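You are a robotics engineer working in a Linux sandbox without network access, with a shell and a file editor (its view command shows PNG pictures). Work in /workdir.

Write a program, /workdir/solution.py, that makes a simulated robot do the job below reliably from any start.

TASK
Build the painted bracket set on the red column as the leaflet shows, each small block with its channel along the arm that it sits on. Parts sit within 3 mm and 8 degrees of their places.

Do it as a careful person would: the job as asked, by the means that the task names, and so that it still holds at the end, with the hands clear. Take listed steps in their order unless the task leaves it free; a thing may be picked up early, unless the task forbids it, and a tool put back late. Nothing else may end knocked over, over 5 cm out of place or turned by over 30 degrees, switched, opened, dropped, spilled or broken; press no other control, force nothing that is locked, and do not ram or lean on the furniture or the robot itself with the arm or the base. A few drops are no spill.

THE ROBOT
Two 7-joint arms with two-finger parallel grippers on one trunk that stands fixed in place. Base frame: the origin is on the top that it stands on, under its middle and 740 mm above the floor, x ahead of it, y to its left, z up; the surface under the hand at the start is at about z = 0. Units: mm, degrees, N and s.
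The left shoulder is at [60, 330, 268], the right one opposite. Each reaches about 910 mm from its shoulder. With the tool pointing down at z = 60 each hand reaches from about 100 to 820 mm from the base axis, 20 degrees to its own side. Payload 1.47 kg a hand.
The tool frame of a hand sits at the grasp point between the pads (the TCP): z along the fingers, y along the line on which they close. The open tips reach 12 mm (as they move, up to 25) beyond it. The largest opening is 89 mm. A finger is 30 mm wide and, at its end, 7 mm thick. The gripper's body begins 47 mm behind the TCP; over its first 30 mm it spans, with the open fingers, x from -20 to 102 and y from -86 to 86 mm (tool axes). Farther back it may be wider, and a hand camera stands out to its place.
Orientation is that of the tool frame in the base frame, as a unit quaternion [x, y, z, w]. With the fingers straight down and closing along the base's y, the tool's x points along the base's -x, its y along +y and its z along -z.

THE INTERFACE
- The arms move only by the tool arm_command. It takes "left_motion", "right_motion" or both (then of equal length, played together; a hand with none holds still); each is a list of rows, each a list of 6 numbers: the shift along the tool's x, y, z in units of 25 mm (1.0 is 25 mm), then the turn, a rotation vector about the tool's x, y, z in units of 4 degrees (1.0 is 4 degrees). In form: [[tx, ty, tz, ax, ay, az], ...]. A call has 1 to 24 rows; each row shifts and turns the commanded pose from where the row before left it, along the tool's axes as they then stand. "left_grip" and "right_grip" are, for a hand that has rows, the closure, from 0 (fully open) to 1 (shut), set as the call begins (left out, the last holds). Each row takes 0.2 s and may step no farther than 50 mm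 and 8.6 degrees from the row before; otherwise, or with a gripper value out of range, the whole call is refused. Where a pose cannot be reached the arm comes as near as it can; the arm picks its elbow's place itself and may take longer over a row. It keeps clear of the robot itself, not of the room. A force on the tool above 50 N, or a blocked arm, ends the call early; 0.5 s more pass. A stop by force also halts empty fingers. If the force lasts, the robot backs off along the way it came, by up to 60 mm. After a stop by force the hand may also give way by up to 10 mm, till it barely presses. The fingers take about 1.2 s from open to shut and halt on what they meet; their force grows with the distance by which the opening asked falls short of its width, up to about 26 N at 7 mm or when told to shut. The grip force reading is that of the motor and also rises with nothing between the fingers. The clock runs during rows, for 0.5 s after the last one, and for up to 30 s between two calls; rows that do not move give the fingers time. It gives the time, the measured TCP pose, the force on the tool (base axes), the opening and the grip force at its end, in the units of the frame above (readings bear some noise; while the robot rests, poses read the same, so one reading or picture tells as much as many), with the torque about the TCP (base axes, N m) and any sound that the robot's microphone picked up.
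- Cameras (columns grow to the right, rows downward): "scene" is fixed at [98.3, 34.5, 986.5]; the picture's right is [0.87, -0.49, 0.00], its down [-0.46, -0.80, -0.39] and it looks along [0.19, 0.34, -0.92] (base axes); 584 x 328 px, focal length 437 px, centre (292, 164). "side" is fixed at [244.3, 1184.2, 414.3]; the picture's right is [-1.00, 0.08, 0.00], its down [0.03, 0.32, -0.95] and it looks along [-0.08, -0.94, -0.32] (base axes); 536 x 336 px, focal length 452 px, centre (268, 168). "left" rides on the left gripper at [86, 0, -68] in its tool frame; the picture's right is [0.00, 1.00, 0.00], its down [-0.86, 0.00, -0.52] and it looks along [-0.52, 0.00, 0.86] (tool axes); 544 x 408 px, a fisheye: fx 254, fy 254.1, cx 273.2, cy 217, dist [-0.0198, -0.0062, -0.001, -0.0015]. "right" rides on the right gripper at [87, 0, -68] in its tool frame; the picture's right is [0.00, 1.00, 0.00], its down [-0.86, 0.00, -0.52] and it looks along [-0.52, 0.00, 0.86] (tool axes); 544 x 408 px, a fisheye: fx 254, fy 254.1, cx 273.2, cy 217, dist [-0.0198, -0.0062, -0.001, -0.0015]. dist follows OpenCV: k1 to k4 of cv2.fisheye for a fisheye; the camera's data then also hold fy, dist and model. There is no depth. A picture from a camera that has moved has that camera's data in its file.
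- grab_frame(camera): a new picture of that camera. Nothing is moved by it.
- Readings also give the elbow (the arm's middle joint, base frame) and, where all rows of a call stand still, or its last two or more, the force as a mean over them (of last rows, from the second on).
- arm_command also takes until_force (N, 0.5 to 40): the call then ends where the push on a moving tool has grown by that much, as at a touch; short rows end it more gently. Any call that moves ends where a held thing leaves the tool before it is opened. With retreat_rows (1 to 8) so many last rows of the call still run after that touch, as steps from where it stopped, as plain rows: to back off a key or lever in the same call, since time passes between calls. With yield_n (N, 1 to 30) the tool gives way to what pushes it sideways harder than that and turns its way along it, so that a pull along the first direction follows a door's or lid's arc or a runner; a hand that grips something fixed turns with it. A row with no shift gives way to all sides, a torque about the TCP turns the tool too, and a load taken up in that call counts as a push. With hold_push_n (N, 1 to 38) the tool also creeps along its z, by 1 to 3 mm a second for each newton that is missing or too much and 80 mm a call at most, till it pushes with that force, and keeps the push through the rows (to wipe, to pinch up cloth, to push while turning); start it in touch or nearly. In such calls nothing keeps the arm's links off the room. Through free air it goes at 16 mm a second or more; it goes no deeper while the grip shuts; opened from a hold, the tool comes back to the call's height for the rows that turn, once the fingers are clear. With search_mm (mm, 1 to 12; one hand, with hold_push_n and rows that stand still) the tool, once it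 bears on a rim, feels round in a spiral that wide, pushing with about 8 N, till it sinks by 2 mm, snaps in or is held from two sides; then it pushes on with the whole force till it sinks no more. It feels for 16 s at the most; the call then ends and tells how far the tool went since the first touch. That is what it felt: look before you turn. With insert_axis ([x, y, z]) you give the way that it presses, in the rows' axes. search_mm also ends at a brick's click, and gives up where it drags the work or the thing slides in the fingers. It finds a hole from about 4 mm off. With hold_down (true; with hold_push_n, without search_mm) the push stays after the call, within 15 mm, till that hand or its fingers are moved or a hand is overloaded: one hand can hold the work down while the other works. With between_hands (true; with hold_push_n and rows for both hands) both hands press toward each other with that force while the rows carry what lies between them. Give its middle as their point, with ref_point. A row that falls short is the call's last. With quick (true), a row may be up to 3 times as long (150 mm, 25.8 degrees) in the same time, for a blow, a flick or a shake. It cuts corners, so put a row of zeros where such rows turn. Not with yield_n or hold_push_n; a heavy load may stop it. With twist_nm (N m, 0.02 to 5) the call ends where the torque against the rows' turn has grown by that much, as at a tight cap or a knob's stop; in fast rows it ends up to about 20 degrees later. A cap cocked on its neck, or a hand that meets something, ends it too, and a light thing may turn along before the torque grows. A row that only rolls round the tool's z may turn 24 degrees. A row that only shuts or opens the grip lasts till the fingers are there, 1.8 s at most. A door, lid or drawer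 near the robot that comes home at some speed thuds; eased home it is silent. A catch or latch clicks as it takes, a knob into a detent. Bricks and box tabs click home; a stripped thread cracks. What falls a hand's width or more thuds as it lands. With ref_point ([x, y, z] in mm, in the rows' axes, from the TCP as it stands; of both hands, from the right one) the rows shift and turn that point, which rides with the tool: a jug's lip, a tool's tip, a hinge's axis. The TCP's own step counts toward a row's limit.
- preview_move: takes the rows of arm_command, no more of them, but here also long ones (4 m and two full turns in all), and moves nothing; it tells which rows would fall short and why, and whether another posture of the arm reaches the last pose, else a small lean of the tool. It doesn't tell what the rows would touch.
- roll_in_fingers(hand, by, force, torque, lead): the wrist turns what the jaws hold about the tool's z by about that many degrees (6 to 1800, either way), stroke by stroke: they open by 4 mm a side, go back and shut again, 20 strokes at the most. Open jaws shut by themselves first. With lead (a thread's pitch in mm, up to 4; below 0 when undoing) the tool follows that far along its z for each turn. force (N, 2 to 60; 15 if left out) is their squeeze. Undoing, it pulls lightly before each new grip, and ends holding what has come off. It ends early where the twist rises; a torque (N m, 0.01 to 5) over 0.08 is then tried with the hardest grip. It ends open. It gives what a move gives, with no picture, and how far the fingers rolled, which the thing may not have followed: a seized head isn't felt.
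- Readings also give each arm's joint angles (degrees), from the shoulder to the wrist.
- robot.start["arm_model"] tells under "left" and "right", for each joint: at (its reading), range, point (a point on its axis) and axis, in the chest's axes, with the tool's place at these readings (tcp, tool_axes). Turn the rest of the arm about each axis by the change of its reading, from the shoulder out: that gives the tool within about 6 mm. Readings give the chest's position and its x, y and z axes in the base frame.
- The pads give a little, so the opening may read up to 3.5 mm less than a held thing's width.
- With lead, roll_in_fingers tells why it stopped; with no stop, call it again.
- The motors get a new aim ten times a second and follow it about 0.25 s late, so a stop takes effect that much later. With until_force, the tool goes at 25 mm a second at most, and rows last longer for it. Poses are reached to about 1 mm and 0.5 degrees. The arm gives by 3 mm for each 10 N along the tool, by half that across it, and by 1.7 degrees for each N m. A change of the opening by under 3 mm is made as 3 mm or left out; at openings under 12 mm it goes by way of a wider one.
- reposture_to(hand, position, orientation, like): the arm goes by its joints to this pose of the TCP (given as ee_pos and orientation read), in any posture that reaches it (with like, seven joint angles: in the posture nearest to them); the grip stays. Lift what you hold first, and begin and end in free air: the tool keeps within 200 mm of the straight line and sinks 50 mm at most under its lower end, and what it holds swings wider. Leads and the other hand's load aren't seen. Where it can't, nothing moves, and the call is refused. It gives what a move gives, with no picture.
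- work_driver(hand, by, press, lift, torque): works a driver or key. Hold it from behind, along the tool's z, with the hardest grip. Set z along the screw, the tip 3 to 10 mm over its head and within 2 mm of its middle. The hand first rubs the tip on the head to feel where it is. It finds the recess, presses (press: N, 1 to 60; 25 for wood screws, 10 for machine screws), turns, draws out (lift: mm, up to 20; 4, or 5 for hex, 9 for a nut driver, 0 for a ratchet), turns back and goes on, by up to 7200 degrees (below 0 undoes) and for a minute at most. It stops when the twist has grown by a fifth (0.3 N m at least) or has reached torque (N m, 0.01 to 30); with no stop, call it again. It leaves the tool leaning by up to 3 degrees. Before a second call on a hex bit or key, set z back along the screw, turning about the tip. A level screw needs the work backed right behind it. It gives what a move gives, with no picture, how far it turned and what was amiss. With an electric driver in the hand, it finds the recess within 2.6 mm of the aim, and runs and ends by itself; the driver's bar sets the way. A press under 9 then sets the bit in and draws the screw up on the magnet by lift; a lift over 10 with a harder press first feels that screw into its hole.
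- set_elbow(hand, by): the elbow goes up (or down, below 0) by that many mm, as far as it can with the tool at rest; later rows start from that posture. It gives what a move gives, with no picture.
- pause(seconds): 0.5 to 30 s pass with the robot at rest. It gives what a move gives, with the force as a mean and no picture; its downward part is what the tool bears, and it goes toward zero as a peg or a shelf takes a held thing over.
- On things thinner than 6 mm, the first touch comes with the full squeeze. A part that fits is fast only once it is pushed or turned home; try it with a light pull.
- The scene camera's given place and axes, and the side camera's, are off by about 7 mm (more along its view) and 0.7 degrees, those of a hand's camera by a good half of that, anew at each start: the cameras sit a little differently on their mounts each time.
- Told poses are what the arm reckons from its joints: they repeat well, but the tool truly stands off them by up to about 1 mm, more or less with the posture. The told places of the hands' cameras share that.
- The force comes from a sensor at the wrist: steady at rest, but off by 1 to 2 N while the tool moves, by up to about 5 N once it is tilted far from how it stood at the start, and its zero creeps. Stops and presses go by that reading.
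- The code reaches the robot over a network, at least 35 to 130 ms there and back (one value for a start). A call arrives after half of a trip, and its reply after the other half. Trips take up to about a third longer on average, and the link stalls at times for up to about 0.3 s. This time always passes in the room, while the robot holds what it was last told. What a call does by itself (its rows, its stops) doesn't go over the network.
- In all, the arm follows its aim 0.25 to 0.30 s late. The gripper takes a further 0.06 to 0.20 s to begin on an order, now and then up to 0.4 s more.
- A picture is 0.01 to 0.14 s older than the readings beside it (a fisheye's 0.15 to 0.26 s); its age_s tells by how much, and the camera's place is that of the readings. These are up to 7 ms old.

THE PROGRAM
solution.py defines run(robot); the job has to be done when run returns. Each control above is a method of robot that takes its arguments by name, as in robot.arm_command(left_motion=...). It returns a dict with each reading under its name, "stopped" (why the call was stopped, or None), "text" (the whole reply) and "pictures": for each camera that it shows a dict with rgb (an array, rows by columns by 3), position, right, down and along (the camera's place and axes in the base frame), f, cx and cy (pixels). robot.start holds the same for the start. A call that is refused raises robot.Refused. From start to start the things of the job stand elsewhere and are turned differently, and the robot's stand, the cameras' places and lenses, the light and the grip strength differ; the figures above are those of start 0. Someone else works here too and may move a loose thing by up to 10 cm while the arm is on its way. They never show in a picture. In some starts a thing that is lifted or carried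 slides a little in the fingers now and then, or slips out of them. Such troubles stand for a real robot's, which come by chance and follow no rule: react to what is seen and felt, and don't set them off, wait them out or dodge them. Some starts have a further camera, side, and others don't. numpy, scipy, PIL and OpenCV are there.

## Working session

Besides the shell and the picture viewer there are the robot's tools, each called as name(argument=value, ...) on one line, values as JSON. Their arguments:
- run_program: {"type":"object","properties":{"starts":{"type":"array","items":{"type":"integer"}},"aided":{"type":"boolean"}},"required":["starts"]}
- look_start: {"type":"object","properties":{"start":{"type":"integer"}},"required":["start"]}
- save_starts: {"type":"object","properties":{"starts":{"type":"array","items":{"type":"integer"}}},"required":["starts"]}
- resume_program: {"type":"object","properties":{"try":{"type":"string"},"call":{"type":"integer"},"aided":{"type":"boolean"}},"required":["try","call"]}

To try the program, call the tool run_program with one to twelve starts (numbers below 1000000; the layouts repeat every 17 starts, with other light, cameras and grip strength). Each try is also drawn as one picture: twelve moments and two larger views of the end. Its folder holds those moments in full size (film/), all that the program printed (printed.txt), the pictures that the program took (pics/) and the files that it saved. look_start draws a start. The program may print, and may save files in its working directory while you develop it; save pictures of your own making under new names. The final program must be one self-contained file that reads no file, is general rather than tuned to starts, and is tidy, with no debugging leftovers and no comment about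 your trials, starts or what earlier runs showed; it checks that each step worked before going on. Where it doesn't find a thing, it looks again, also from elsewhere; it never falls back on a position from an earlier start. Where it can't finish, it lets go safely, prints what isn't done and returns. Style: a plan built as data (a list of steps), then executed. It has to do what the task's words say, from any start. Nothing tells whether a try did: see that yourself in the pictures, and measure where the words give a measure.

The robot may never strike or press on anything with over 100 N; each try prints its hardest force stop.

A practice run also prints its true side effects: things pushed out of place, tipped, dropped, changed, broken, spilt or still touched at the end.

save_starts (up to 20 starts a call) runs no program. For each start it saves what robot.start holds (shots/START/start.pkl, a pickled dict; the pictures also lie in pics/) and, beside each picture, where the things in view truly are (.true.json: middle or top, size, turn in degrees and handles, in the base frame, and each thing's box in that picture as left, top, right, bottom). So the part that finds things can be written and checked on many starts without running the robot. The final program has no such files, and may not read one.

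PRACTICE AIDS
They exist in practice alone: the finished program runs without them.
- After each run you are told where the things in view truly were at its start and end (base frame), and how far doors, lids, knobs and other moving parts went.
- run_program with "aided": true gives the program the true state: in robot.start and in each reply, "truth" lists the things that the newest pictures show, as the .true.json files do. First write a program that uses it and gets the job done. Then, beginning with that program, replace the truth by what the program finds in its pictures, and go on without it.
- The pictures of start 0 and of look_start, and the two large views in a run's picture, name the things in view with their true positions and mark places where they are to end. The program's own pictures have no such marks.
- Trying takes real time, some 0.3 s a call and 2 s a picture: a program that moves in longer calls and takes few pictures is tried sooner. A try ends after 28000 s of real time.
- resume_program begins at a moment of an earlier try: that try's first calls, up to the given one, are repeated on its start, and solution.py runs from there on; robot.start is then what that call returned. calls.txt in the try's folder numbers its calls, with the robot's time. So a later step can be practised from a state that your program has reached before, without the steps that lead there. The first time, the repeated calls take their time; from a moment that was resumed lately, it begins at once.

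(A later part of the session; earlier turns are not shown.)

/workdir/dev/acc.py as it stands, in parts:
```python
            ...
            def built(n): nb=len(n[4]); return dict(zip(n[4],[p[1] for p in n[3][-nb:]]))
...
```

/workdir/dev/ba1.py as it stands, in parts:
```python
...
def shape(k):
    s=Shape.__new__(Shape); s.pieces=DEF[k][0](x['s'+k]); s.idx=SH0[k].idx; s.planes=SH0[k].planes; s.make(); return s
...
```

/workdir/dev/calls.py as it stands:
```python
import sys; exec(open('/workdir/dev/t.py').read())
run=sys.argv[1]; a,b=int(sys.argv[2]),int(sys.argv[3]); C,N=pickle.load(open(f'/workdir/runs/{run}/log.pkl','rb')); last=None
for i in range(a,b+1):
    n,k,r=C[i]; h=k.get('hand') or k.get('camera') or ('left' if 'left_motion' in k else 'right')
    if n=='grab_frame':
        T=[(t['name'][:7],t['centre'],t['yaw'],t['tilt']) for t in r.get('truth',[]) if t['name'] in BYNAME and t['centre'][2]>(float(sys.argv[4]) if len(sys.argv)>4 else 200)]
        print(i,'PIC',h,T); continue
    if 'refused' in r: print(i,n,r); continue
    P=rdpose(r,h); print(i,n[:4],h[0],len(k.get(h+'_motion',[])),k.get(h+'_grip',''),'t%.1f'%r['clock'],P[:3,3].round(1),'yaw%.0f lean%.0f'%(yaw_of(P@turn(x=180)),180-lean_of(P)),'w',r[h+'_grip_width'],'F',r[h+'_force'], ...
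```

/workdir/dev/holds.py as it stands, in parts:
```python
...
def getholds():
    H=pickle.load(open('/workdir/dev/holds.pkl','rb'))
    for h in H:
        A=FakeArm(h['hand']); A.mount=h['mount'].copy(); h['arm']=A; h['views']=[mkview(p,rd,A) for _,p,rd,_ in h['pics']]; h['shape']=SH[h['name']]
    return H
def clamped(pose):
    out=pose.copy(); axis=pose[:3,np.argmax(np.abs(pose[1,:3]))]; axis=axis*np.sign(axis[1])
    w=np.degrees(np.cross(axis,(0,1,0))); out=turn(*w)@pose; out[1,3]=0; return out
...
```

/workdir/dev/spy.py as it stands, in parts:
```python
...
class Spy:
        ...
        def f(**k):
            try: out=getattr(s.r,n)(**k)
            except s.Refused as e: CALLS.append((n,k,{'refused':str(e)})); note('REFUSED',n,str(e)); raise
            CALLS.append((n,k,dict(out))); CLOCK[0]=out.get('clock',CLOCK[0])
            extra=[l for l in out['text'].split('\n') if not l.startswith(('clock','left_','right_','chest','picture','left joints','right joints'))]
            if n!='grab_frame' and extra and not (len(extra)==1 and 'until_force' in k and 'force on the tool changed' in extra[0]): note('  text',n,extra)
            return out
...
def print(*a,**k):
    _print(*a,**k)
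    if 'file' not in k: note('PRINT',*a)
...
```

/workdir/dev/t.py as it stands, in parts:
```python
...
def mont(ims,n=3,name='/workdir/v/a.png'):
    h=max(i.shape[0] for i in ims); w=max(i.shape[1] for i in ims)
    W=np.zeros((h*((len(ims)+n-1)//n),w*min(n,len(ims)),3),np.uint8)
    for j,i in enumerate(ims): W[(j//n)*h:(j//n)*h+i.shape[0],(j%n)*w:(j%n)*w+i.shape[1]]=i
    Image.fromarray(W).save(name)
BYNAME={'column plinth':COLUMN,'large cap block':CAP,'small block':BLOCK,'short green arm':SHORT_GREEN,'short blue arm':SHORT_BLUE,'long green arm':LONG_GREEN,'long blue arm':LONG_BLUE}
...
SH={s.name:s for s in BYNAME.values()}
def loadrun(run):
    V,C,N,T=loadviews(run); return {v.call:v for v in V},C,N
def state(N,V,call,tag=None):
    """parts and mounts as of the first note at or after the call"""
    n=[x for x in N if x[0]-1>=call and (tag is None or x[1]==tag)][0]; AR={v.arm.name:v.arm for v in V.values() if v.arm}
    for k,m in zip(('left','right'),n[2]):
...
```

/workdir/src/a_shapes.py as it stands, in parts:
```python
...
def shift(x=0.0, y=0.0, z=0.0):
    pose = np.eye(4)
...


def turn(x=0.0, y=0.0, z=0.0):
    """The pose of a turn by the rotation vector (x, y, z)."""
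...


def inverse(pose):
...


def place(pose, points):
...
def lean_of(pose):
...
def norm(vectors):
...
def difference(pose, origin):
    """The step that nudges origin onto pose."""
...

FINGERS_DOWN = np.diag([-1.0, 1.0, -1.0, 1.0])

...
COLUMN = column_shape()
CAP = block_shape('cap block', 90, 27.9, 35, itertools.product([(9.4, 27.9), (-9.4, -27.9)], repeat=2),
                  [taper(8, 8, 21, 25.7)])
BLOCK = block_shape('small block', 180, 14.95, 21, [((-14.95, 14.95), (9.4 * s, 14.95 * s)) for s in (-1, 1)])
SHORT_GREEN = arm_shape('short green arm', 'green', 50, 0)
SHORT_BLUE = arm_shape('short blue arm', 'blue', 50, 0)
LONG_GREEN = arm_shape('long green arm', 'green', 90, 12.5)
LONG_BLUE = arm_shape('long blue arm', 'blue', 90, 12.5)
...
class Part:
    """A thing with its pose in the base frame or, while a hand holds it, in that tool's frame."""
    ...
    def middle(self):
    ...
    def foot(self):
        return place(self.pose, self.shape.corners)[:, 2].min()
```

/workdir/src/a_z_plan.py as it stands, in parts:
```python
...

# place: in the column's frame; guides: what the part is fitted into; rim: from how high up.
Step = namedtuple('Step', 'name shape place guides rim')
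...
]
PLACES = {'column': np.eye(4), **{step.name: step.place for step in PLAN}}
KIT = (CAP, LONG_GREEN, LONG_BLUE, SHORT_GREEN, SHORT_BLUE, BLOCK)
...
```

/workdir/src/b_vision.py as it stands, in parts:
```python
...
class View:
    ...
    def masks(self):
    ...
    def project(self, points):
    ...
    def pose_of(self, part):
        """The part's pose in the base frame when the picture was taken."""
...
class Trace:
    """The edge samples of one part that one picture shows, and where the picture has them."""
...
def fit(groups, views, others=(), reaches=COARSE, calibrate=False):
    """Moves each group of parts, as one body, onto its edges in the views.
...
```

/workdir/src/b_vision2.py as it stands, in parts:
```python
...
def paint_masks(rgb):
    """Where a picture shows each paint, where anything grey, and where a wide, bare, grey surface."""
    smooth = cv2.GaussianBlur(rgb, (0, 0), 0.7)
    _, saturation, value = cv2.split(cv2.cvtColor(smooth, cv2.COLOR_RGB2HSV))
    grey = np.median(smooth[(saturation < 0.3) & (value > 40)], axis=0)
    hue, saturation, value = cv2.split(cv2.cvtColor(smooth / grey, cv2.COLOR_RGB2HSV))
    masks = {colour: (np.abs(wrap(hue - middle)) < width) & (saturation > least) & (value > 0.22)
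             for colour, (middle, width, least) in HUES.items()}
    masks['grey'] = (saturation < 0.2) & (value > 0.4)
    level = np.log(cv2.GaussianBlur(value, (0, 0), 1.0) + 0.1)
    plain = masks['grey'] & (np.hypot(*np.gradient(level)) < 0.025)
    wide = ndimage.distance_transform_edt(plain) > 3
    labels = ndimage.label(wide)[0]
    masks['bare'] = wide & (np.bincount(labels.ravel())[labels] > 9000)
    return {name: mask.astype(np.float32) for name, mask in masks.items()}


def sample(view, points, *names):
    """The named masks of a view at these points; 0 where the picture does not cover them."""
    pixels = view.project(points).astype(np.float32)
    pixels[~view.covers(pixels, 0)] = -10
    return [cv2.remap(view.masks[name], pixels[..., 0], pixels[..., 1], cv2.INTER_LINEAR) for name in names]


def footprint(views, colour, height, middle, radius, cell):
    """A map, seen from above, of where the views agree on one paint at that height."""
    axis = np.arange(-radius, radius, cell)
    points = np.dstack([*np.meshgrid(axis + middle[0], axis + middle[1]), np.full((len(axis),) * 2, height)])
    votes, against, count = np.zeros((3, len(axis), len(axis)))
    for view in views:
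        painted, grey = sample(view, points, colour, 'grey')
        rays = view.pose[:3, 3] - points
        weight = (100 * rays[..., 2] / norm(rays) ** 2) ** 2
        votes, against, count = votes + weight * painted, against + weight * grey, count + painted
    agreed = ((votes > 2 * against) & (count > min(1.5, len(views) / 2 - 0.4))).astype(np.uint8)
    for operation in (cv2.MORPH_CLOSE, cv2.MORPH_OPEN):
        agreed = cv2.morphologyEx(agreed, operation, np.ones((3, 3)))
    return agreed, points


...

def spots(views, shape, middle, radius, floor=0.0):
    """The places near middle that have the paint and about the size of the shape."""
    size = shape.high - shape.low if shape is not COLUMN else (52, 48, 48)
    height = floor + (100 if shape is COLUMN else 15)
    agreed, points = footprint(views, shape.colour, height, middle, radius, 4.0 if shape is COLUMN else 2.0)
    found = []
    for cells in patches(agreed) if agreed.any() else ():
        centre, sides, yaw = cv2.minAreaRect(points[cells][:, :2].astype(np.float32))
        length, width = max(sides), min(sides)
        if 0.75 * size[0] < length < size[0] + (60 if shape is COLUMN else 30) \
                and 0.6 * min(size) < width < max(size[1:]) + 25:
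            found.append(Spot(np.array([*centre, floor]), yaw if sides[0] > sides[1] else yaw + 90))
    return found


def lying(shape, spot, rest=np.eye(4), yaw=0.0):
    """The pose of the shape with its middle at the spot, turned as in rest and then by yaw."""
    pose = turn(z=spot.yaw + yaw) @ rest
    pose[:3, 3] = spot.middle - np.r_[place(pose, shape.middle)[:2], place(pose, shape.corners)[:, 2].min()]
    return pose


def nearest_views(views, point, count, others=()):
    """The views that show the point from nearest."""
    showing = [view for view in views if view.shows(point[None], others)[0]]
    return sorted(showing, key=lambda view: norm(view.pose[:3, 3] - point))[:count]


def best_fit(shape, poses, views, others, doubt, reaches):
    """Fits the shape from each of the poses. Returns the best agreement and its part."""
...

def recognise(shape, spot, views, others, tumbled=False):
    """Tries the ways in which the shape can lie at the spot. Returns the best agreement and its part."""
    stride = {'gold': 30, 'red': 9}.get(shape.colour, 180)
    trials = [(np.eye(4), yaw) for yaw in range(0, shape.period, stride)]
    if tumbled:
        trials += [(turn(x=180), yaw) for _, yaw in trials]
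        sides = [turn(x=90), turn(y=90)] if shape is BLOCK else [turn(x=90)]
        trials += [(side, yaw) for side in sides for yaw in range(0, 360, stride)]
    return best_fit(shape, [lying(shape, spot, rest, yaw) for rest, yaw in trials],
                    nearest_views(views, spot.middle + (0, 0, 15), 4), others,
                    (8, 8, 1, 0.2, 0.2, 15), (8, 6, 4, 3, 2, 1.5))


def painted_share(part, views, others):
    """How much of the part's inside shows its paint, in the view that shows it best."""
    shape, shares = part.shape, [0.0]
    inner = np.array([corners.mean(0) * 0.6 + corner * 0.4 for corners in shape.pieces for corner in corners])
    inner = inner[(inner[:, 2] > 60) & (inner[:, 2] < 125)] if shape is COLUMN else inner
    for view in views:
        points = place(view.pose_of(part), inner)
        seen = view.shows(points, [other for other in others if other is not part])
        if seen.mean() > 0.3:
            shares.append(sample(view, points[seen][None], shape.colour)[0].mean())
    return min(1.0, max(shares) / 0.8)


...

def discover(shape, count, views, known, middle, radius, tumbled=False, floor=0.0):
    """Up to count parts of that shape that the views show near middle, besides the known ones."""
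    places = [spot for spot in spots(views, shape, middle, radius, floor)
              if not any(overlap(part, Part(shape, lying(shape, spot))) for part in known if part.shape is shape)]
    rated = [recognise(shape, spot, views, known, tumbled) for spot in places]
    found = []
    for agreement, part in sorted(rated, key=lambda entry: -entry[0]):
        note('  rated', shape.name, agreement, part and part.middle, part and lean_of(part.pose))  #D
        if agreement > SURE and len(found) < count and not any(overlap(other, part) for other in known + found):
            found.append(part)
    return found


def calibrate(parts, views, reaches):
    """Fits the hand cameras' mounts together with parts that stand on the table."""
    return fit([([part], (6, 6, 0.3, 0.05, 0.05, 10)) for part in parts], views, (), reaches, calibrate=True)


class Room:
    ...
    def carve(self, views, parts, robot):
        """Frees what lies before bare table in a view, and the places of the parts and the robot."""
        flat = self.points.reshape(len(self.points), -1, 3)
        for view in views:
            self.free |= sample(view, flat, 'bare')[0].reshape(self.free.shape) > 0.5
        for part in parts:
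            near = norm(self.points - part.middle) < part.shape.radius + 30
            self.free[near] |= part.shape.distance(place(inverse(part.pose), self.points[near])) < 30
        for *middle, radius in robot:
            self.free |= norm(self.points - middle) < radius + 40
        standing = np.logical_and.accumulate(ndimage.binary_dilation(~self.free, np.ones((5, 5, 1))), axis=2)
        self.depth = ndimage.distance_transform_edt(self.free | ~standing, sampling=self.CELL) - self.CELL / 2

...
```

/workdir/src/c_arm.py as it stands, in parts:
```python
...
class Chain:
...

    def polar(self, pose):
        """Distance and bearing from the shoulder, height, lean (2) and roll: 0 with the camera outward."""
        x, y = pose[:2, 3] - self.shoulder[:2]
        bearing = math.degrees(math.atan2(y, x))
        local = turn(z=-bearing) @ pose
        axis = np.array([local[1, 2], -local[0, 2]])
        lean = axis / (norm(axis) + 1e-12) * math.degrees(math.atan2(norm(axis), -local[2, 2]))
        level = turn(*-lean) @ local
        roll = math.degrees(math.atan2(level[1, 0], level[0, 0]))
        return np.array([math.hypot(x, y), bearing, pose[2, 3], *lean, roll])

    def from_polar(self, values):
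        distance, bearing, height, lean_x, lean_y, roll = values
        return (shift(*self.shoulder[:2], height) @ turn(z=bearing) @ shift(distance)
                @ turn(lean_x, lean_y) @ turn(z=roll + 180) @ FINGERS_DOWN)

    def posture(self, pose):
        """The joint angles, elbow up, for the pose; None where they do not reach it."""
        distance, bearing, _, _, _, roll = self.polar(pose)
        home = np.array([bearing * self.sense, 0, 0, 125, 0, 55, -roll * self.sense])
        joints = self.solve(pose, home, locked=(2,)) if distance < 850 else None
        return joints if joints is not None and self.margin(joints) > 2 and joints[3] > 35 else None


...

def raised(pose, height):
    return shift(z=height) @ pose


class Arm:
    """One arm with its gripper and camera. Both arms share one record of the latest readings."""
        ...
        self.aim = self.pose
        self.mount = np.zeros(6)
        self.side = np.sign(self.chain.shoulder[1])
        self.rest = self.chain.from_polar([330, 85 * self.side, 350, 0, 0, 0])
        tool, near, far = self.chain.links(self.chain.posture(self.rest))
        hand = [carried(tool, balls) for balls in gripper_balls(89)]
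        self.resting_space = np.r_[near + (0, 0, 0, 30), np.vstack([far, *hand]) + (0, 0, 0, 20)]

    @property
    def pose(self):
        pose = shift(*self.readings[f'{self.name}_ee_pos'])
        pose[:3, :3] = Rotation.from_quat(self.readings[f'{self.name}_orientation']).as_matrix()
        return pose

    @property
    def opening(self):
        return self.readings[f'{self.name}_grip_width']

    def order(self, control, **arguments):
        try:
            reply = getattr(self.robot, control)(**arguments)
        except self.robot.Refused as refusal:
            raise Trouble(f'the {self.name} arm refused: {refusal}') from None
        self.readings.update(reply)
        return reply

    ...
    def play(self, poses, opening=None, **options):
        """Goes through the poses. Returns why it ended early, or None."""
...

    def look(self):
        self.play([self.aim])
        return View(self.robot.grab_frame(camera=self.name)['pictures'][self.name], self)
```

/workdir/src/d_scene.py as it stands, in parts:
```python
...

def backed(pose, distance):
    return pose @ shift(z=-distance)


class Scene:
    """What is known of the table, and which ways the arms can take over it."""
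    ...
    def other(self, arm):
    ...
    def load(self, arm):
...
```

```bash
cd /workdir
cat > /tmp/e5.py <<'EOF'
__name__='x'; exec(open('/workdir/dev/holds.py').read())
import sys
K=float(sys.argv[1])
_s=Trace.search
def search(self,reach):
    _s(self,reach); g=self.view.rgb.mean(2)
    s=lambda d:cv2.remap(g,(self.found+d*self.normals)[None,:,0].astype(np.float32),(self.found+d*self.normals)[None,:,1].astype(np.float32),1)[0]
    c=K*np.log((s(2)+5)/(s(-2)+5)); self.offsets=self.offsets+c; self.found=self.found+self.normals*c[:,None]
if K: Trace.search=search
out=[]
for h in getholds():
    if len(h['views'])<3 or lean_of(h['prior'])<120 or h['pics'][2][3] is None or h['pics'][2][3]['tilt']>60: continue
    views=h['views'][1:]; anchor=clamped(h['prior']); A=h['arm']
    st=Part(h['shape'],anchor,A); a,=fit([([st],(2,.7,.1,.3,.1,.4))],views,(),(6,4,3,2,1.5,1.5)); F=[]
    for x,z,p in itertools.product((0,-4,4,-9,9),(0,4),(0,-7,7)):
        q=Part(h['shape'],shift(x,0,z+20)@turn(y=p)@shift(z=-20)@st.pose,A); b,=fit([([q],(4,.4,3,.2,5,.3))],views,(),(6,4,3,2,1.5,1.5)); F.append((b,q.pose))
    t=h['pics'][2][3]; true=place(inverse(views[1].tool),t['centre'])
    out.append((h['run'][-2:],h['pics'][2][0],h['name'],anchor,a,st.pose,F,true,t['tilt'],views[1].tool))
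pickle.dump(out,open(f'/tmp/e5_{K}.pkl','wb'))
EOF
export OMP_NUM_THREADS=1; (python3 /tmp/e5.py 0 & python3 /tmp/e5.py 0.15; wait)
cat > /tmp/e6.py <<'EOF'
exec(open('/workdir/dev/t.py').read())
for K in (0.0,0.15):
    O=pickle.load(open(f'/tmp/e5_{K}.pkl','rb')); print('K',K,len(O)); E=[]
    for run,call,name,anchor,a,st,F,true,tilt,tool in O:
        m=SH[name].middle; b,q=max(F,key=lambda f:f[0]); es=true-place(st,m); eq=true-place(q,m); d=difference(q,st); d[:3]=place(q,m)-place(st,m)
        slid=norm((true-place(anchor,m))[[0,2]])>2.2 and run in('51','56','59')
        if not slid: E.append([*es,*eq])
        if K and (slid or norm(d[[0,2]])>1.6 or abs(d[4])>2 or b>a+.1): print(run,call,name[:8],'TRUE' if slid else '    ','steady %.2f free %.2f'%(a,b),'d',d[[0,2,4]],'err steady',es[[0,2]],'free',eq[[0,2]],'tilt',tilt,round(lean_of(tool@q),1))
    E=np.array(E); print(E.mean(0),E.std(0))
EOF
python3 /tmp/e6.py
```

```text
K 0.0 151
[ 0.11 -0.32  0.07  0.51 -0.31 -0.16] [0.68 0.54 0.67 0.74 0.55 0.8 ]
K 0.15 151
51 254 short gr      steady 0.67 free 0.82 d [-1.32  1.73 -0.37] err steady [-1.48  2.05] free [-0.16  0.32] tilt 1 0.5
51 292 short bl TRUE steady 0.55 free 0.94 d [-0.37  3.25 -4.47] err steady [-0.76  3.14] free [-0.39 -0.11] tilt 4 4.2
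51 330 small bl      steady 0.79 free 0.86 d [-1.52  1.2  -0.9 ] err steady [-0.89 -0.05] free [ 0.62 -1.25] tilt 0 0.8
51 409 small bl      steady 0.73 free 0.78 d [-0.65  0.79 -2.51] err steady [ 0.34 -0.35] free [ 0.99 -1.14] tilt 0 2.7
51 495 long gre      steady 0.62 free 0.85 d [-0.34 -0.77 -0.55] err steady [-0.43 -1.08] free [-0.08 -0.31] tilt 0 0.5
51 536 long blu      steady 0.85 free 0.94 d [-0.62 -2.76 -2.04] err steady [ 0.   -1.19] free [0.63 1.57] tilt 0 2.3
51 647 long blu      steady 0.68 free 0.69 d [-1.46 -0.78 -2.01] err steady [-0.42  0.58] free [1.03 1.36] tilt 1 1.7
51 726 small bl      steady 0.85 free 0.89 d [-1.3   1.12 -0.27] err steady [-0.69  1.41] free [0.6 0.3] tilt 0 0.4
51 804 small bl TRUE steady 0.79 free 0.84 d [-1.8   2.03  0.04] err steady [-0.96  1.95] free [ 0.84 -0.09] tilt 0 0.1
53 586 small bl      steady 0.69 free 0.72 d [-1.71  1.87 -0.3 ] err steady [-0.66  0.07] free [ 1.04 -1.8 ] tilt 3 2.3
54 655 small bl      steady 0.82 free 0.85 d [-1.39  1.63 -1.61] err steady [-0.63  0.44] free [ 0.76 -1.19] tilt 1 2.2
55 426 small bl      steady 0.70 free 0.75 d [-1.12  1.34 -1.86] err steady [0.13 0.78] free [ 1.26 -0.56] tilt 0 1.6
55 502 long blu      steady 0.85 free 0.95 d [-0.61 -1.15 -1.49] err steady [0.64 0.44] free [1.24 1.59] tilt 1 0.7
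56 193 short gr TRUE steady 0.32 free 0.76 d [-0.49  4.74  0.21] err steady [0.23 4.07] free [ 0.72 -0.67] tilt 1 0.9
56 231 short bl      steady 0.70 free 0.90 d [-0.13  1.03 -1.93] err steady [-0.58  1.17] free [-0.44  0.14] tilt 2 2.0
56 271 small bl      steady 0.56 free 0.67 d [-0.12 -0.88 -3.11] err steady [ 1.54 -1.84] free [ 1.67 -0.96] tilt 4 2.0
56 361 small bl      steady 0.70 free 0.70 d [-0.91  1.29 -2.99] err steady [ 0.57 -0.2 ] free [ 1.48 -1.5 ] tilt 0 2.8
56 449 long gre      steady 0.52 free 0.63 d [-0.14 -0.52 -0.23] err steady [ 0.95 -0.49] free [1.1  0.03] tilt 0 0.2
57 247 short bl      steady 0.70 free 0.80 d [-0.62  2.08  0.69] err steady [-0.39 -0.74] free [ 0.24 -2.82] tilt 1 1.5
57 316 small bl      steady 0.74 free 0.88 d [-0.76  1.15 -2.4 ] err steady [-0.89  0.01] free [-0.13 -1.13] tilt 0 2.2
57 479 long gre      steady 0.66 free 0.78 d [-0.08 -0.58 -0.18] err steady [-0.85 -0.43] free [-0.76  0.15] tilt 0 0.5
57 655 small bl      steady 0.66 free 0.79 d [ 1.05 -1.63  0.35] err steady [ 1.48 -1.14] free [0.43 0.49] tilt 3 3.0
58 460 small bl      steady 0.78 free 0.81 d [-0.85  1.13 -2.94] err steady [0.86 0.61] free [ 1.71 -0.52] tilt 0 3.0
58 645 small bl      steady 0.84 free 0.91 d [ 1.01 -1.33 -0.56] err steady [ 0.56 -0.75] free [-0.45  0.58] tilt 0 0.3
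59 160 cap bloc TRUE steady 0.19 free 0.91 d [-10.33   1.85   0.17] err steady [-9.49  2.  ] free [0.85 0.15] tilt 0 0.1
59 269 short bl      steady 0.56 free 0.93 d [-2.08  0.13 -0.41] err steady [-0.67 -0.37] free [ 1.41 -0.49] tilt 0 0.1
59 562 long gre      steady 0.63 free 0.77 d [-0.09 -0.87 -0.19] err steady [-0.03 -0.72] free [0.06 0.15] tilt 5 4.9
59 733 small bl      steady 0.66 free 0.78 d [-1.88  2.51 -2.15] err steady [-0.66  1.94] free [ 1.23 -0.57] tilt 1 2.9
60 610 long blu      steady 0.55 free 0.86 d [-1.4  -0.33 -0.36] err steady [ 0.48 -0.47] free [ 1.88 -0.13] tilt 3 2.0
60 808 small bl      steady 0.78 free 0.82 d [-0.89  0.83 -2.44] err steady [-1.26  0.45] free [-0.37 -0.38] tilt 0 1.8
61 227 short gr      steady 0.63 free 0.75 d [-0.82 -0.29 -0.81] err steady [ 0.26 -0.56] free [ 1.07 -0.28] tilt 1 0.2
61 526 long blu      steady 0.83 free 0.85 d [-0.42 -1.65 -1.08] err steady [ 0.06 -0.53] free [0.47 1.12] tilt 0 0.9
62 219 short bl      steady 0.83 free 0.94 d [-1.1   0.84 -0.73] err steady [-1.27  0.81] free [-0.16 -0.03] tilt 0 0.4
62 542 small bl      steady 0.76 free 0.87 d [-1.06  1.08 -0.47] err steady [-1.1   0.94] free [-0.04 -0.14] tilt 0 0.7
[ 0.11 -0.32  0.07  0.47 -0.32 -0.12] [0.69 0.54 0.67 0.7  0.55 0.7 ]
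```

```bash
cd /workdir && sed -n 50,80p dev/shapefit.py; cat > /tmp/e7.py <<'EOF'
__name__='x'; exec(open('/workdir/dev/holds.py').read())
ims=[]
H=[h for h in getholds() if h['run'][-2:] in ('52','57','58','60') and 'arm' in h['name'] and len(h['views'])==3]
for h in H[::2][:8]:
    v=h['views'][2]; p=Part(h['shape'],clamped(h['prior']),h['arm']); fit([([p],(2,.7,.1,.3,.1,.4))],[v],(),(6,4,3,2,1.5,1.5))
    e=h['shape'].high; pegs=place(v.pose_of(p),[(s*(e[0]-10),0,e[2]-6) for s in (-1,1)]); c=v.project(pegs[np.argmin(norm(pegs-v.pose[:3,3]))])
    S=6; im=cv2.resize(np.clip(v.rgb*1.5,0,255).astype(np.uint8),None,fx=S,fy=S,interpolation=cv2.INTER_CUBIC); t=Trace(v,p,[])
    for u in (v.project(place(v.pose_of(p),t.points))+.5)*S-.5: cv2.circle(im,(int(round(u[0])),int(round(u[1]))),2,(255,0,255),-1)
    ims.append(cv2.resize(cv2.getRectSubPix(im,(560,560),tuple((c+.5)*S)),(390,390))[::-1,::-1])
mont(ims,4)
EOF
python3 /tmp/e7.py
```

```text
    for (p,vs,P,d),s0 in zip(inst,starts):
        p.shape=sh; p.pose=s0.copy(); ag.append(fit([([p],d)],vs,P,(3,2,1.5,1.5))[0])
        k=len(x); A=np.zeros((k+6,k+6)); A[k:,k:]=np.diag(1/np.array(d)**2); b=np.r_[np.zeros(k),difference(p.pose,s0)/np.array(d)**2]
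        for v in vs:
            t=Trace(v,p,P)
            if len(t.points)<5: continue
            t.search(1.5); r,J,_=t.equations(p.pose[:3,3]); idx=cdist(t.points,sh.points).argmin(1)
            Jx=np.stack([((dd[idx]@p.pose[:3,:3].T)*J[:,:3]).sum(1) for dd in D],1); S=np.c_[Jx,J]
            w=t.clear*t.share/(1+(r/.6)**2)**2/.6**2/2; A+=S.T@(S*w[:,None]); b+=S.T@(w*r)
        K=A[:k,k:]@np.linalg.inv(A[k:,k:]); H+=A[:k,:k]-K@A[k:,:k]; g+=b[:k]-K@b[k:]
    x=x-np.linalg.solve(H,g); print(round(np.mean(ag),3),x,flush=True)
print('sd',np.sqrt(np.diag(np.linalg.inv(H))))
```

View /workdir/v/a.png

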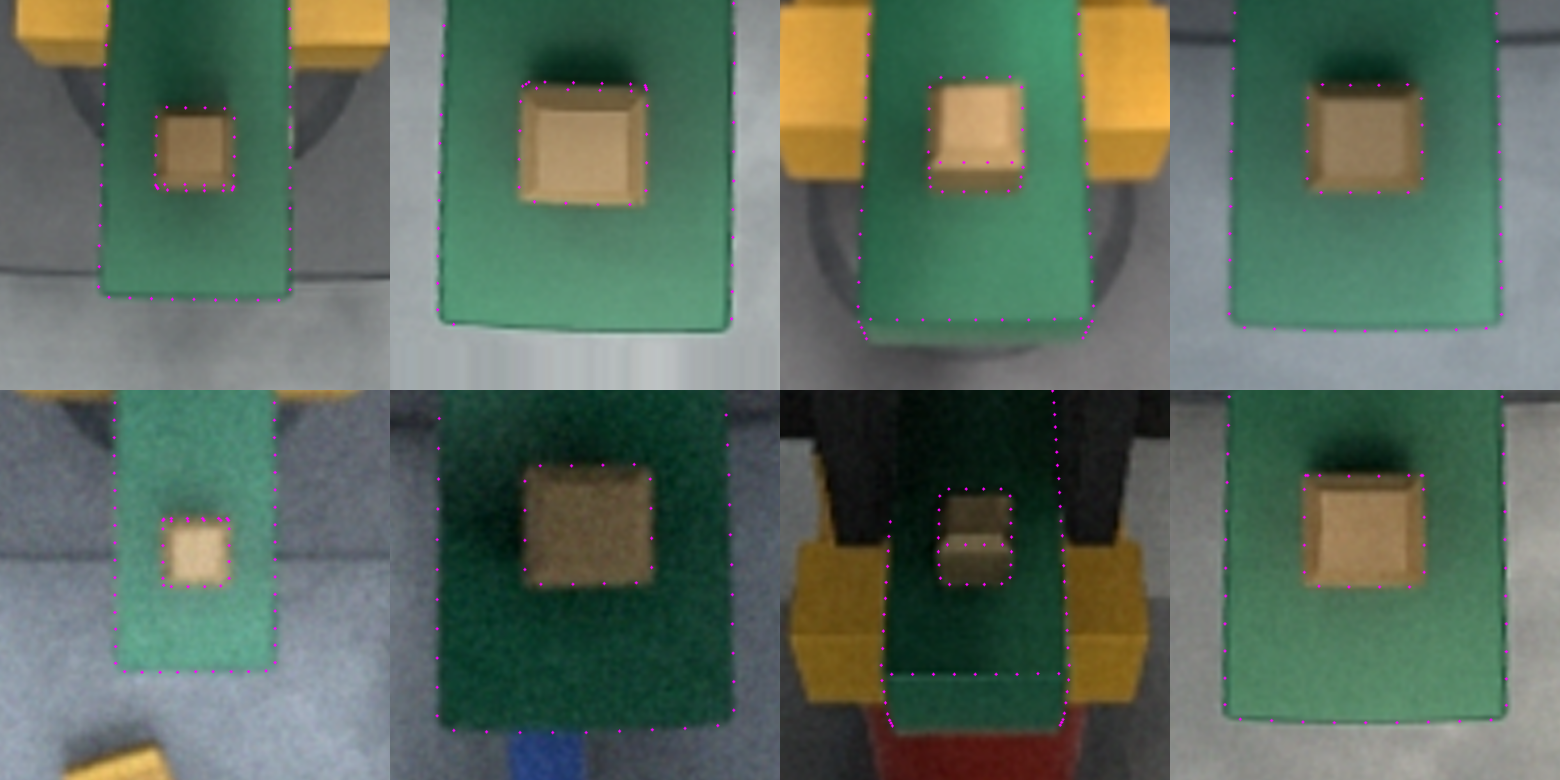

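```bash
cd /workdir && python3 - <<'EOF'
p='src/a_z_plan.py'; s=open(p).read()
a=s.index("# place: in"); b=s.index("PLACES =")
s=s[:a]+'''# A fitting: from how high over its seat a part may meet its guides, the lowest height at which
# it can be caught on them, and how hard it may be pushed without tipping what is built.
Fitting = namedtuple('Fitting', 'rim ledge push')
ON_PEG = Fitting(7, 5.2, 1.6)

# A step: which part, its place in the column's frame, and the parts that guide it there.
Step = namedtuple('Step', 'name shape place guides fitting')
ACROSS = turn(z=90)
PLAN = [
    Step('cap block', CAP, shift(z=125.2), ['column'], Fitting(12, 9, 5)),
    Step('short green arm', SHORT_GREEN, shift(z=146.2), ['cap block'], Fitting(14, 5.2, 3)),
    Step('short blue arm', SHORT_BLUE, ACROSS @ shift(z=146.2), ['cap block', 'short green arm'], Fitting(26, 10, 3)),
    Step('lower block 1', BLOCK, shift(50, 0, 172.2), ['short green arm'], ON_PEG),
    Step('lower block 2', BLOCK, shift(-50, 0, 172.2), ['short green arm'], ON_PEG),
    Step('lower block 3', BLOCK, ACROSS @ shift(50, 0, 172.2), ['short blue arm'], ON_PEG),
    Step('lower block 4', BLOCK, ACROSS @ shift(-50, 0, 172.2), ['short blue arm'], ON_PEG),
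    Step('long green arm', LONG_GREEN, shift(z=172.2), ['lower block 1', 'lower block 2'], Fitting(9, 8, 3)),
    Step('long blue arm', LONG_BLUE, ACROSS @ shift(z=172.2), ['lower block 3', 'lower block 4', 'long green arm'],
         Fitting(38, 8, 3)),
    Step('upper block 1', BLOCK, shift(90, 0, 210.7), ['long green arm'], ON_PEG),
    Step('upper block 2', BLOCK, shift(-90, 0, 210.7), ['long green arm'], ON_PEG),
    Step('upper block 3', BLOCK, ACROSS @ shift(90, 0, 210.7), ['long blue arm'], ON_PEG),
    Step('upper block 4', BLOCK, ACROSS @ shift(-90, 0, 210.7), ['long blue arm'], ON_PEG),
]
'''+s[b:]
open(p,'w').write(s)

p='src/c_arm.py'; s=open(p).read()
old=s[s.index("    def polar(self"):s.index("    def posture(self")]
new='''    def polar(self, pose):
        """Distance and bearing from the shoulder, height, lean (2) and roll: 0 with the camera outward."""
        x, y = pose[:2, 3] - self.shoulder[:2]
        bearing = math.degrees(math.atan2(y, x))
        axis = np.array([pose[2, 1], -pose[2, 0]])
        lean = axis / (norm(axis) + 1e-12) * math.degrees(math.atan2(norm(axis), -pose[2, 2]))
        level = turn(z=-bearing) @ pose @ turn(*lean)
        return np.array([math.hypot(x, y), bearing, pose[2, 3], *lean, math.degrees(math.atan2(level[1, 0], level[0, 0]))])

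    def from_polar(self, values):
        distance, bearing, height, lean_x, lean_y, roll = values
        return (shift(*self.shoulder[:2], height) @ turn(z=bearing) @ shift(distance)
                @ turn(z=roll + 180) @ FINGERS_DOWN @ turn(-lean_x, -lean_y))

'''
s=s.replace(old,new)
s=s.replace('''    def order(self, control''','''    @property
    def support(self):
        """The upward force on the tool."""
        return self.readings[f'{self.name}_force'][2]

    def order(self, control''')
s=s.replace('''    def look(self):''','''    def feel_down(self, height, push):
        """Steps down toward that height till the tool at rest is pushed up with that force."""
        self.play([self.aim] * 4)
        free = self.support
        while self.support - free < push and self.aim[2, 3] > height:
            self.play([raised(self.aim, -1.5)] * 4)

    def look(self):''')
open(p,'w').write(s)
EOF
python3 - <<'EOF'
exec(open('/workdir/dev/t.py').read())
st=pickle.load(open('/workdir/shots/0/start.pkl','rb')); A=Arm(None,'left',dict(st)); rng=np.random.default_rng(0)
for k in range(4):
    v=np.array([400,rng.uniform(-90,90),100,*rng.uniform(-50,50,2),rng.uniform(-170,170)]); print(v, A.chain.polar(A.chain.from_polar(v))-v)
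EOF
```

```text
[ 400.     24.65  100.    -23.02  -45.9  -164.38] [ 0. -0.  0.  0.  0.  0.]
[400.    56.39 100.    41.28  10.66  78.03] [-0. -0.  0. -0. -0.  0.]
[ 400.      7.85  100.     43.51   31.59 -169.07] [ 0. -0.  0. -0. -0. -0.]
[ 400.     64.33  100.    -46.64   22.97 -110.28] [ 0.  0.  0.  0. -0.  0.]
```

```bash
cd /workdir && python3 - <<'EOF'
p='src/a_shapes.py'; s=open(p).read()
s=s.replace('''        return place(self.pose, self.shape.corners)[:, 2].min()
''','''        return place(self.pose, self.shape.corners)[:, 2].min()

    @property
    def standing(self):
        """Whether it stands upright on the table."""
        return self.holder is None and lean_of(self.pose) < 4 and abs(self.pose[2, 3]) < 3
''')
open(p,'w').write(s)

p='src/b_vision2.py'; s=open(p).read()
old=s[s.index("def lying("):s.index("def nearest_views")]
s=s.replace(old,'''def lying(shape, spot, yaw=0.0):
    """The pose of the shape standing at the spot, turned by yaw against it."""
    return shift(*spot.middle) @ turn(z=spot.yaw + yaw)


''')
s=s.replace("def spots(views, shape, middle, radius, floor=0.0):","def spots(views, shape, middle, radius):")
s=s.replace("height = floor + (100 if shape is COLUMN else 15)","height = 100 if shape is COLUMN else 15")
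s=s.replace("np.array([*centre, floor])","np.array([*centre, 0])")
old=s[s.index("def recognise("):s.index("def painted_share")]
s=s.replace(old,'''def recognise(shape, spot, views, others):
    """Tries the ways in which the shape can stand at the spot. Returns the best agreement and its part."""
    stride = {'gold': 30, 'red': 9}.get(shape.colour, 180)
    return best_fit(shape, [lying(shape, spot, yaw) for yaw in range(0, shape.period, stride)],
                    nearest_views(views, spot.middle + (0, 0, 15), 4), others,
                    (8, 8, 1, 0.2, 0.2, 15), (8, 6, 4, 3, 2, 1.5))


''')
s=s.replace('''def discover(shape, count, views, known, middle, radius, tumbled=False, floor=0.0):
    """Up to count parts of that shape that the views show near middle, besides the known ones."""''','''def discover(shape, count, views, known, middle, radius):
    """Up to count parts of that shape that the views show standing near middle, besides the known ones."""''')
s=s.replace("spots(views, shape, middle, radius, floor)","spots(views, shape, middle, radius)").replace("recognise(shape, spot, views, known, tumbled)","recognise(shape, spot, views, known)")
a=s.index("def calibrate(")
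s=s[:a]+'''def silhouette(view, parts, margin=0):
    """The pixels that the parts cover in a view."""
    mask = np.zeros(view.rgb.shape[:2], np.uint8)
    for part in parts:
        for corners in part.shape.pieces:
            spread = (corners[:, None] + corners).reshape(-1, 3) / 2 if len(corners) < 30 else corners
            pixels = view.project(place(view.pose_of(part), spread))
            cv2.fillConvexPoly(mask, cv2.convexHull(np.round(8 * pixels).astype(np.int32)), 1, shift=3)
    return cv2.dilate(mask, np.ones((2 * margin + 1,) * 2)) > 0


def stray_paint(view, colour, known):
    """Where a view shows a paint that none of the known parts accounts for."""
    painted = view.masks[colour] > 0
    return painted & ~silhouette(view, [part for part in known if part.shape.colour == colour], 2)


def clouds(views, shape, known, middle, radius, cell=6.0):
    """The lumps of space near middle in which the views agree on stray paint of that shape."""
    axis = np.arange(-radius, radius, cell)
    points = np.stack(np.meshgrid(axis + middle[0], axis + middle[1], np.arange(cell / 2, 270, cell)), -1)
    flat = points.reshape(len(axis), -1, 3)
    votes, against, count = np.zeros((3, *flat.shape[:2]))
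    for view in views:
        stray = stray_paint(view, shape.colour, known)
        empty = ~cv2.dilate(stray.astype(np.uint8), np.ones((3, 3))).astype(bool) & ~silhouette(view, known, 2)
        painted, unpainted = sample(view, flat, stray.astype(np.float32), empty.astype(np.float32))
        weight = 100 / norm(flat - view.pose[:3, 3])
        votes, against, count = votes + weight * painted, against + weight * unpainted, count + painted
    labels, _ = ndimage.label(((votes > 3 * against) & (count > 1.6)).reshape(points.shape[:3]), np.ones((3, 3, 3)))
    lumps = [points[window][labels[window] == i + 1] for i, window in enumerate(ndimage.find_objects(labels))]
    volume = np.prod(shape.high - shape.low) / cell ** 3
    return [lump for lump in lumps if 0.1 * volume < len(lump) < 8 * volume]


def attitudes(shape, heading):
    """Turns that sample all the ways the shape can lie; an arm's length stays along the heading."""
    if shape.colour != 'gold':
        along = turn(z=math.degrees(math.atan2(heading[1], heading[0]))) @ turn(y=-math.degrees(math.asin(heading[2])))
        return [along @ turn(x=roll) for roll in range(0, 360, 45)]
    leans = [turn(y=lean) @ turn(z=side) for lean in (50, 90, 135) for side in range(0, shape.period, 45)]
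    return ([turn(z=yaw) @ lean for lean in leans for yaw in range(0, 360, 30)]
            + [turn(z=yaw) @ turn(y=lean) for lean in (0, 180) for yaw in range(0, shape.period, 30)])


def outline_match(part, views, others):
    """How well the part's outline and the stray paint round it cover each other."""
    common = either = 1e-9
    for view in views:
        stray = stray_paint(view, part.shape.colour, others) & silhouette(view, [part], 10)
        inside = silhouette(view, [part]) & ~silhouette(view, others, 2)
        common, either = common + (stray & inside).sum(), either + (inside | stray & ~silhouette(view, [part], 1)).sum()
    return common / either


def any_pose(shape, middle, heading, views, others):
    """Fits the shape near middle, however it may lie. Returns the best agreement and its part."""
    views, rough = nearest_views(views, middle, 4, others) or nearest_views(views, middle, 4), []
    for attitude, slide in itertools.product(attitudes(shape, heading), (0,) if shape.colour == 'gold' else (0, -12, 12)):
        part = Part(shape, shift(*middle) @ attitude @ shift(slide, 0, -shape.middle[2]))
        part.pose = raised(part.pose, max(0, -part.foot))
        rough.append((fit([([part], (8, 8, 8, 15, 15, 15))], views[:3], others, (8, 5, 3, 2))[0], part))
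    best = (0.0, None)
    for _, part in sorted(rough, key=lambda entry: -entry[0])[:15]:
        agreement, = fit([([part], (4, 4, 4, 8, 8, 8))], views, others, (4, 3, 2, 1.5, 1.5))
        if part.foot > -4:
            best = max(best, (math.sqrt(agreement * outline_match(part, views, others)), part), key=lambda entry: entry[0])
    return best


'''+s[a:]
s=s.replace('''def sample(view, points, *names):
    """The named masks of a view at these points; 0 where the picture does not cover them."""''','''def sample(view, points, *masks):
    """The masks of a view at these points; 0 where the picture does not cover them."""''')
s=s.replace("return [cv2.remap(view.masks[name], pixels[..., 0], pixels[..., 1], cv2.INTER_LINEAR) for name in names]","return [cv2.remap(mask.astype(np.float32), pixels[..., 0], pixels[..., 1], cv2.INTER_LINEAR) for mask in masks]")
s=s.replace("    return {name: mask.astype(np.float32) for name, mask in masks.items()}","    return masks")
s=s.replace("sample(view, points, colour, 'grey')","sample(view, points, view.masks[colour], view.masks['grey'])")
s=s.replace("sample(view, points[seen][None], shape.colour)","sample(view, points[seen][None], view.masks[shape.colour])")
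s=s.replace("sample(view, flat, 'bare')","sample(view, flat, view.masks['bare'])")
s=s.replace('''    painted = view.masks[colour] > 0
    return painted & ~silhouette''','''    return view.masks[colour] & ~silhouette''')
s=s.replace("~cv2.dilate(stray.astype(np.uint8), np.ones((3, 3))).astype(bool) &","~ndimage.binary_dilation(stray) &").replace("stray.astype(np.float32), empty.astype(np.float32))","stray, empty)")
open(p,'w').write(s)
p='src/c_arm.py'; s=open(p).read()
r='''def raised(pose, height):
    return shift(z=height) @ pose


'''
s=s.replace(r,''); open(p,'w').write(s)
p='src/a_shapes.py'; s=open(p).read()
s=s.replace("FINGERS_DOWN = np.diag",r+'''def backed(pose, distance):
    return pose @ shift(z=-distance)


FINGERS_DOWN = np.diag'''); open(p,'w').write(s)
p='src/d_scene.py'; s=open(p).read()
s=s.replace('''def backed(pose, distance):
    return pose @ shift(z=-distance)


''',''); open(p,'w').write(s)
EOF
cat > /tmp/f1.py <<'EOF'
exec(open('/workdir/dev/t.py').read())
import time
def test(run,c0,c1,shape,point,radius,at=None):
    V,C,N=loadrun(run); P=state(N,V,at or c0); views=[v for c,v in V.items() if c0<=c<=c1]
    T=[t for v in views for t in v.rd['truth'] if BYNAME.get(t['name']) is shape]; T={tuple(t['centre']):t for t in T}
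    known=[p for p in P if not p.holder and (p.shape is not shape or any(norm(p.middle-np.array(k))<4 and t['tilt']<5 for k,t in T.items()))]
    print(run,len(views),'truth',[(k,t['yaw'],t['tilt']) for k,t in T.items() if not any(norm(p.middle-np.array(k))<4 for p in known)])
    t0=time.time(); L=clouds(views,shape,known,point,radius); print(' clouds',len(L),round(time.time()-t0,1))
    for l in L:
        t0=time.time(); m=l.mean(0); h=np.linalg.svd(l-m,full_matrices=False)[2][0]
        a,p=any_pose(shape,m,h,views,known); print('  ',len(l),m,round(a,2),p and (p.middle,round(lean_of(p.pose)),round(p.foot,1)),round(time.time()-t0,1))
test('018_start56',556,576,BLOCK,(400,0),300)
test('018_start53',599,618,BLOCK,(300,0),300)
test('018_start62',596,615,BLOCK,(300,300),300)
test('018_start62',596,700,BLOCK,(300,200),600)
test('017_start41',722,742,LONG_BLUE,(350,600),300)
EOF
OMP_NUM_THREADS=1 python3 /tmp/f1.py
```

```text
018_start56 3 truth []
 clouds 5 0.3
   175 [ 496.69 -145.61   22.17] 0.81 (array([ 500.22, -144.62,   17.68]), 142, np.float64(-1.1)) 3.4
   176 [ 150.08 -123.61   20.69] 0.93 (array([ 147.41, -125.71,   10.29]), 3, np.float64(-0.9)) 5.7
   205 [439.07  28.21  21.18] 0.92 (array([443.43,  31.08,  11.51]), 178, np.float64(0.5)) 5.1
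   10 [314.8 102.6 217.2] 0.0 None 0.1
   49 [322.73 203.51 175.65] 0.52 (array([323.9 , 203.66, 175.28]), 138, np.float64(156.4)) 1.5
018_start53 3 truth [((309.0, 7.0, 226.0), -113.0, 90)]
 clouds 3 0.3
   464 [ 269.16 -285.45   67.18] 0.45 (array([ 271.99, -284.02,   71.14]), 52, np.float64(55.2)) 5.8
   52 [ 340.96 -295.5    24.35] 0.47 (array([ 341.93, -298.08,   18.97]), 58, np.float64(3.6)) 5.7
   40 [311.1    7.65 229.35] 0.62 (array([310.12,   8.16, 230.08]), 85, np.float64(208.8)) 5.2
018_start62 3 truth [((276.0, 320.0, 225.0), 87.0, 20)]
 clouds 8 0.3
   211 [249.33  18.09  46.76] 0.49 (array([250.83,  19.61,  43.89]), 91, np.float64(23.2)) 2.2
   50 [343.68  33.6   51.12] 0.41 (array([341.34,  31.77,  50.09]), 134, np.float64(27.7)) 3.8
   11 [571.64 286.36  89.18] 0.28 (array([575.24, 287.02,  89.52]), 86, np.float64(68.3)) 4.2
   10 [582.  298.2 108. ] 0.21 (array([580.27, 299.92, 104.31]), 138, np.float64(82.4)) 4.3
   179 [274.22 317.87 220.47] 0.55 (array([275.35, 317.4 , 220.77]), 42, np.float64(202.6)) 6.6
   10 [561.  312.   68.4] 0.31 (array([561.35, 312.14,  72.09]), 41, np.float64(56.4)) 4.3
   13 [568.62 332.77  84.69] 0.29 (array([571.59, 332.57,  81.53]), 97, np.float64(59.2)) 4.0
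   36 [582.17 370.67 114.17] 0.4 (array([582.84, 369.52, 117.01]), 133, np.float64(96.9)) 4.0
018_start62 15 truth [((276.0, 320.0, 225.0), 87.0, 20)]
 clouds 7 4.3
   19 [ 226.42 -158.74    6.79] 0.37 (array([ 235.65, -157.71,   16.01]), 54, np.float64(-2.4)) 6.2
   9 [ 348.   -116.     11.67] 0.28 (array([ 346.17, -119.54,   20.3 ]), 86, np.float64(-0.9)) 6.6
   44 [346.5  -17.36  11.59] 0.41 (array([344.59, -14.43,  13.34]), 172, np.float64(0.4)) 6.5
   303 [258.77 -13.86  21.48] 0.39 (array([254.74, -14.71,  20.11]), 169, np.float64(6.9)) 6.5
   236 [274.53 316.06 217.86] 0.55 (array([274.69, 316.05, 218.57]), 42, np.float64(200.5)) 6.6
   38 [222.   387.11 161.84] 0.41 (array([221.62, 386.29, 160.89]), 50, np.float64(145.3)) 3.6
   26 [615.69 479.23 178.85] 0.4 (array([615.4 , 478.61, 178.59]), 128, np.float64(159.9)) 6.1
017_start41 3 truth [((387.0, 632.0, 28.0), -139.0, 84)]
 clouds 1 0.3
   1555 [377.55 622.62  30.49] 0.88 (array([386.61, 632.5 ,  27.34]), 85, np.float64(0.4)) 3.8
```

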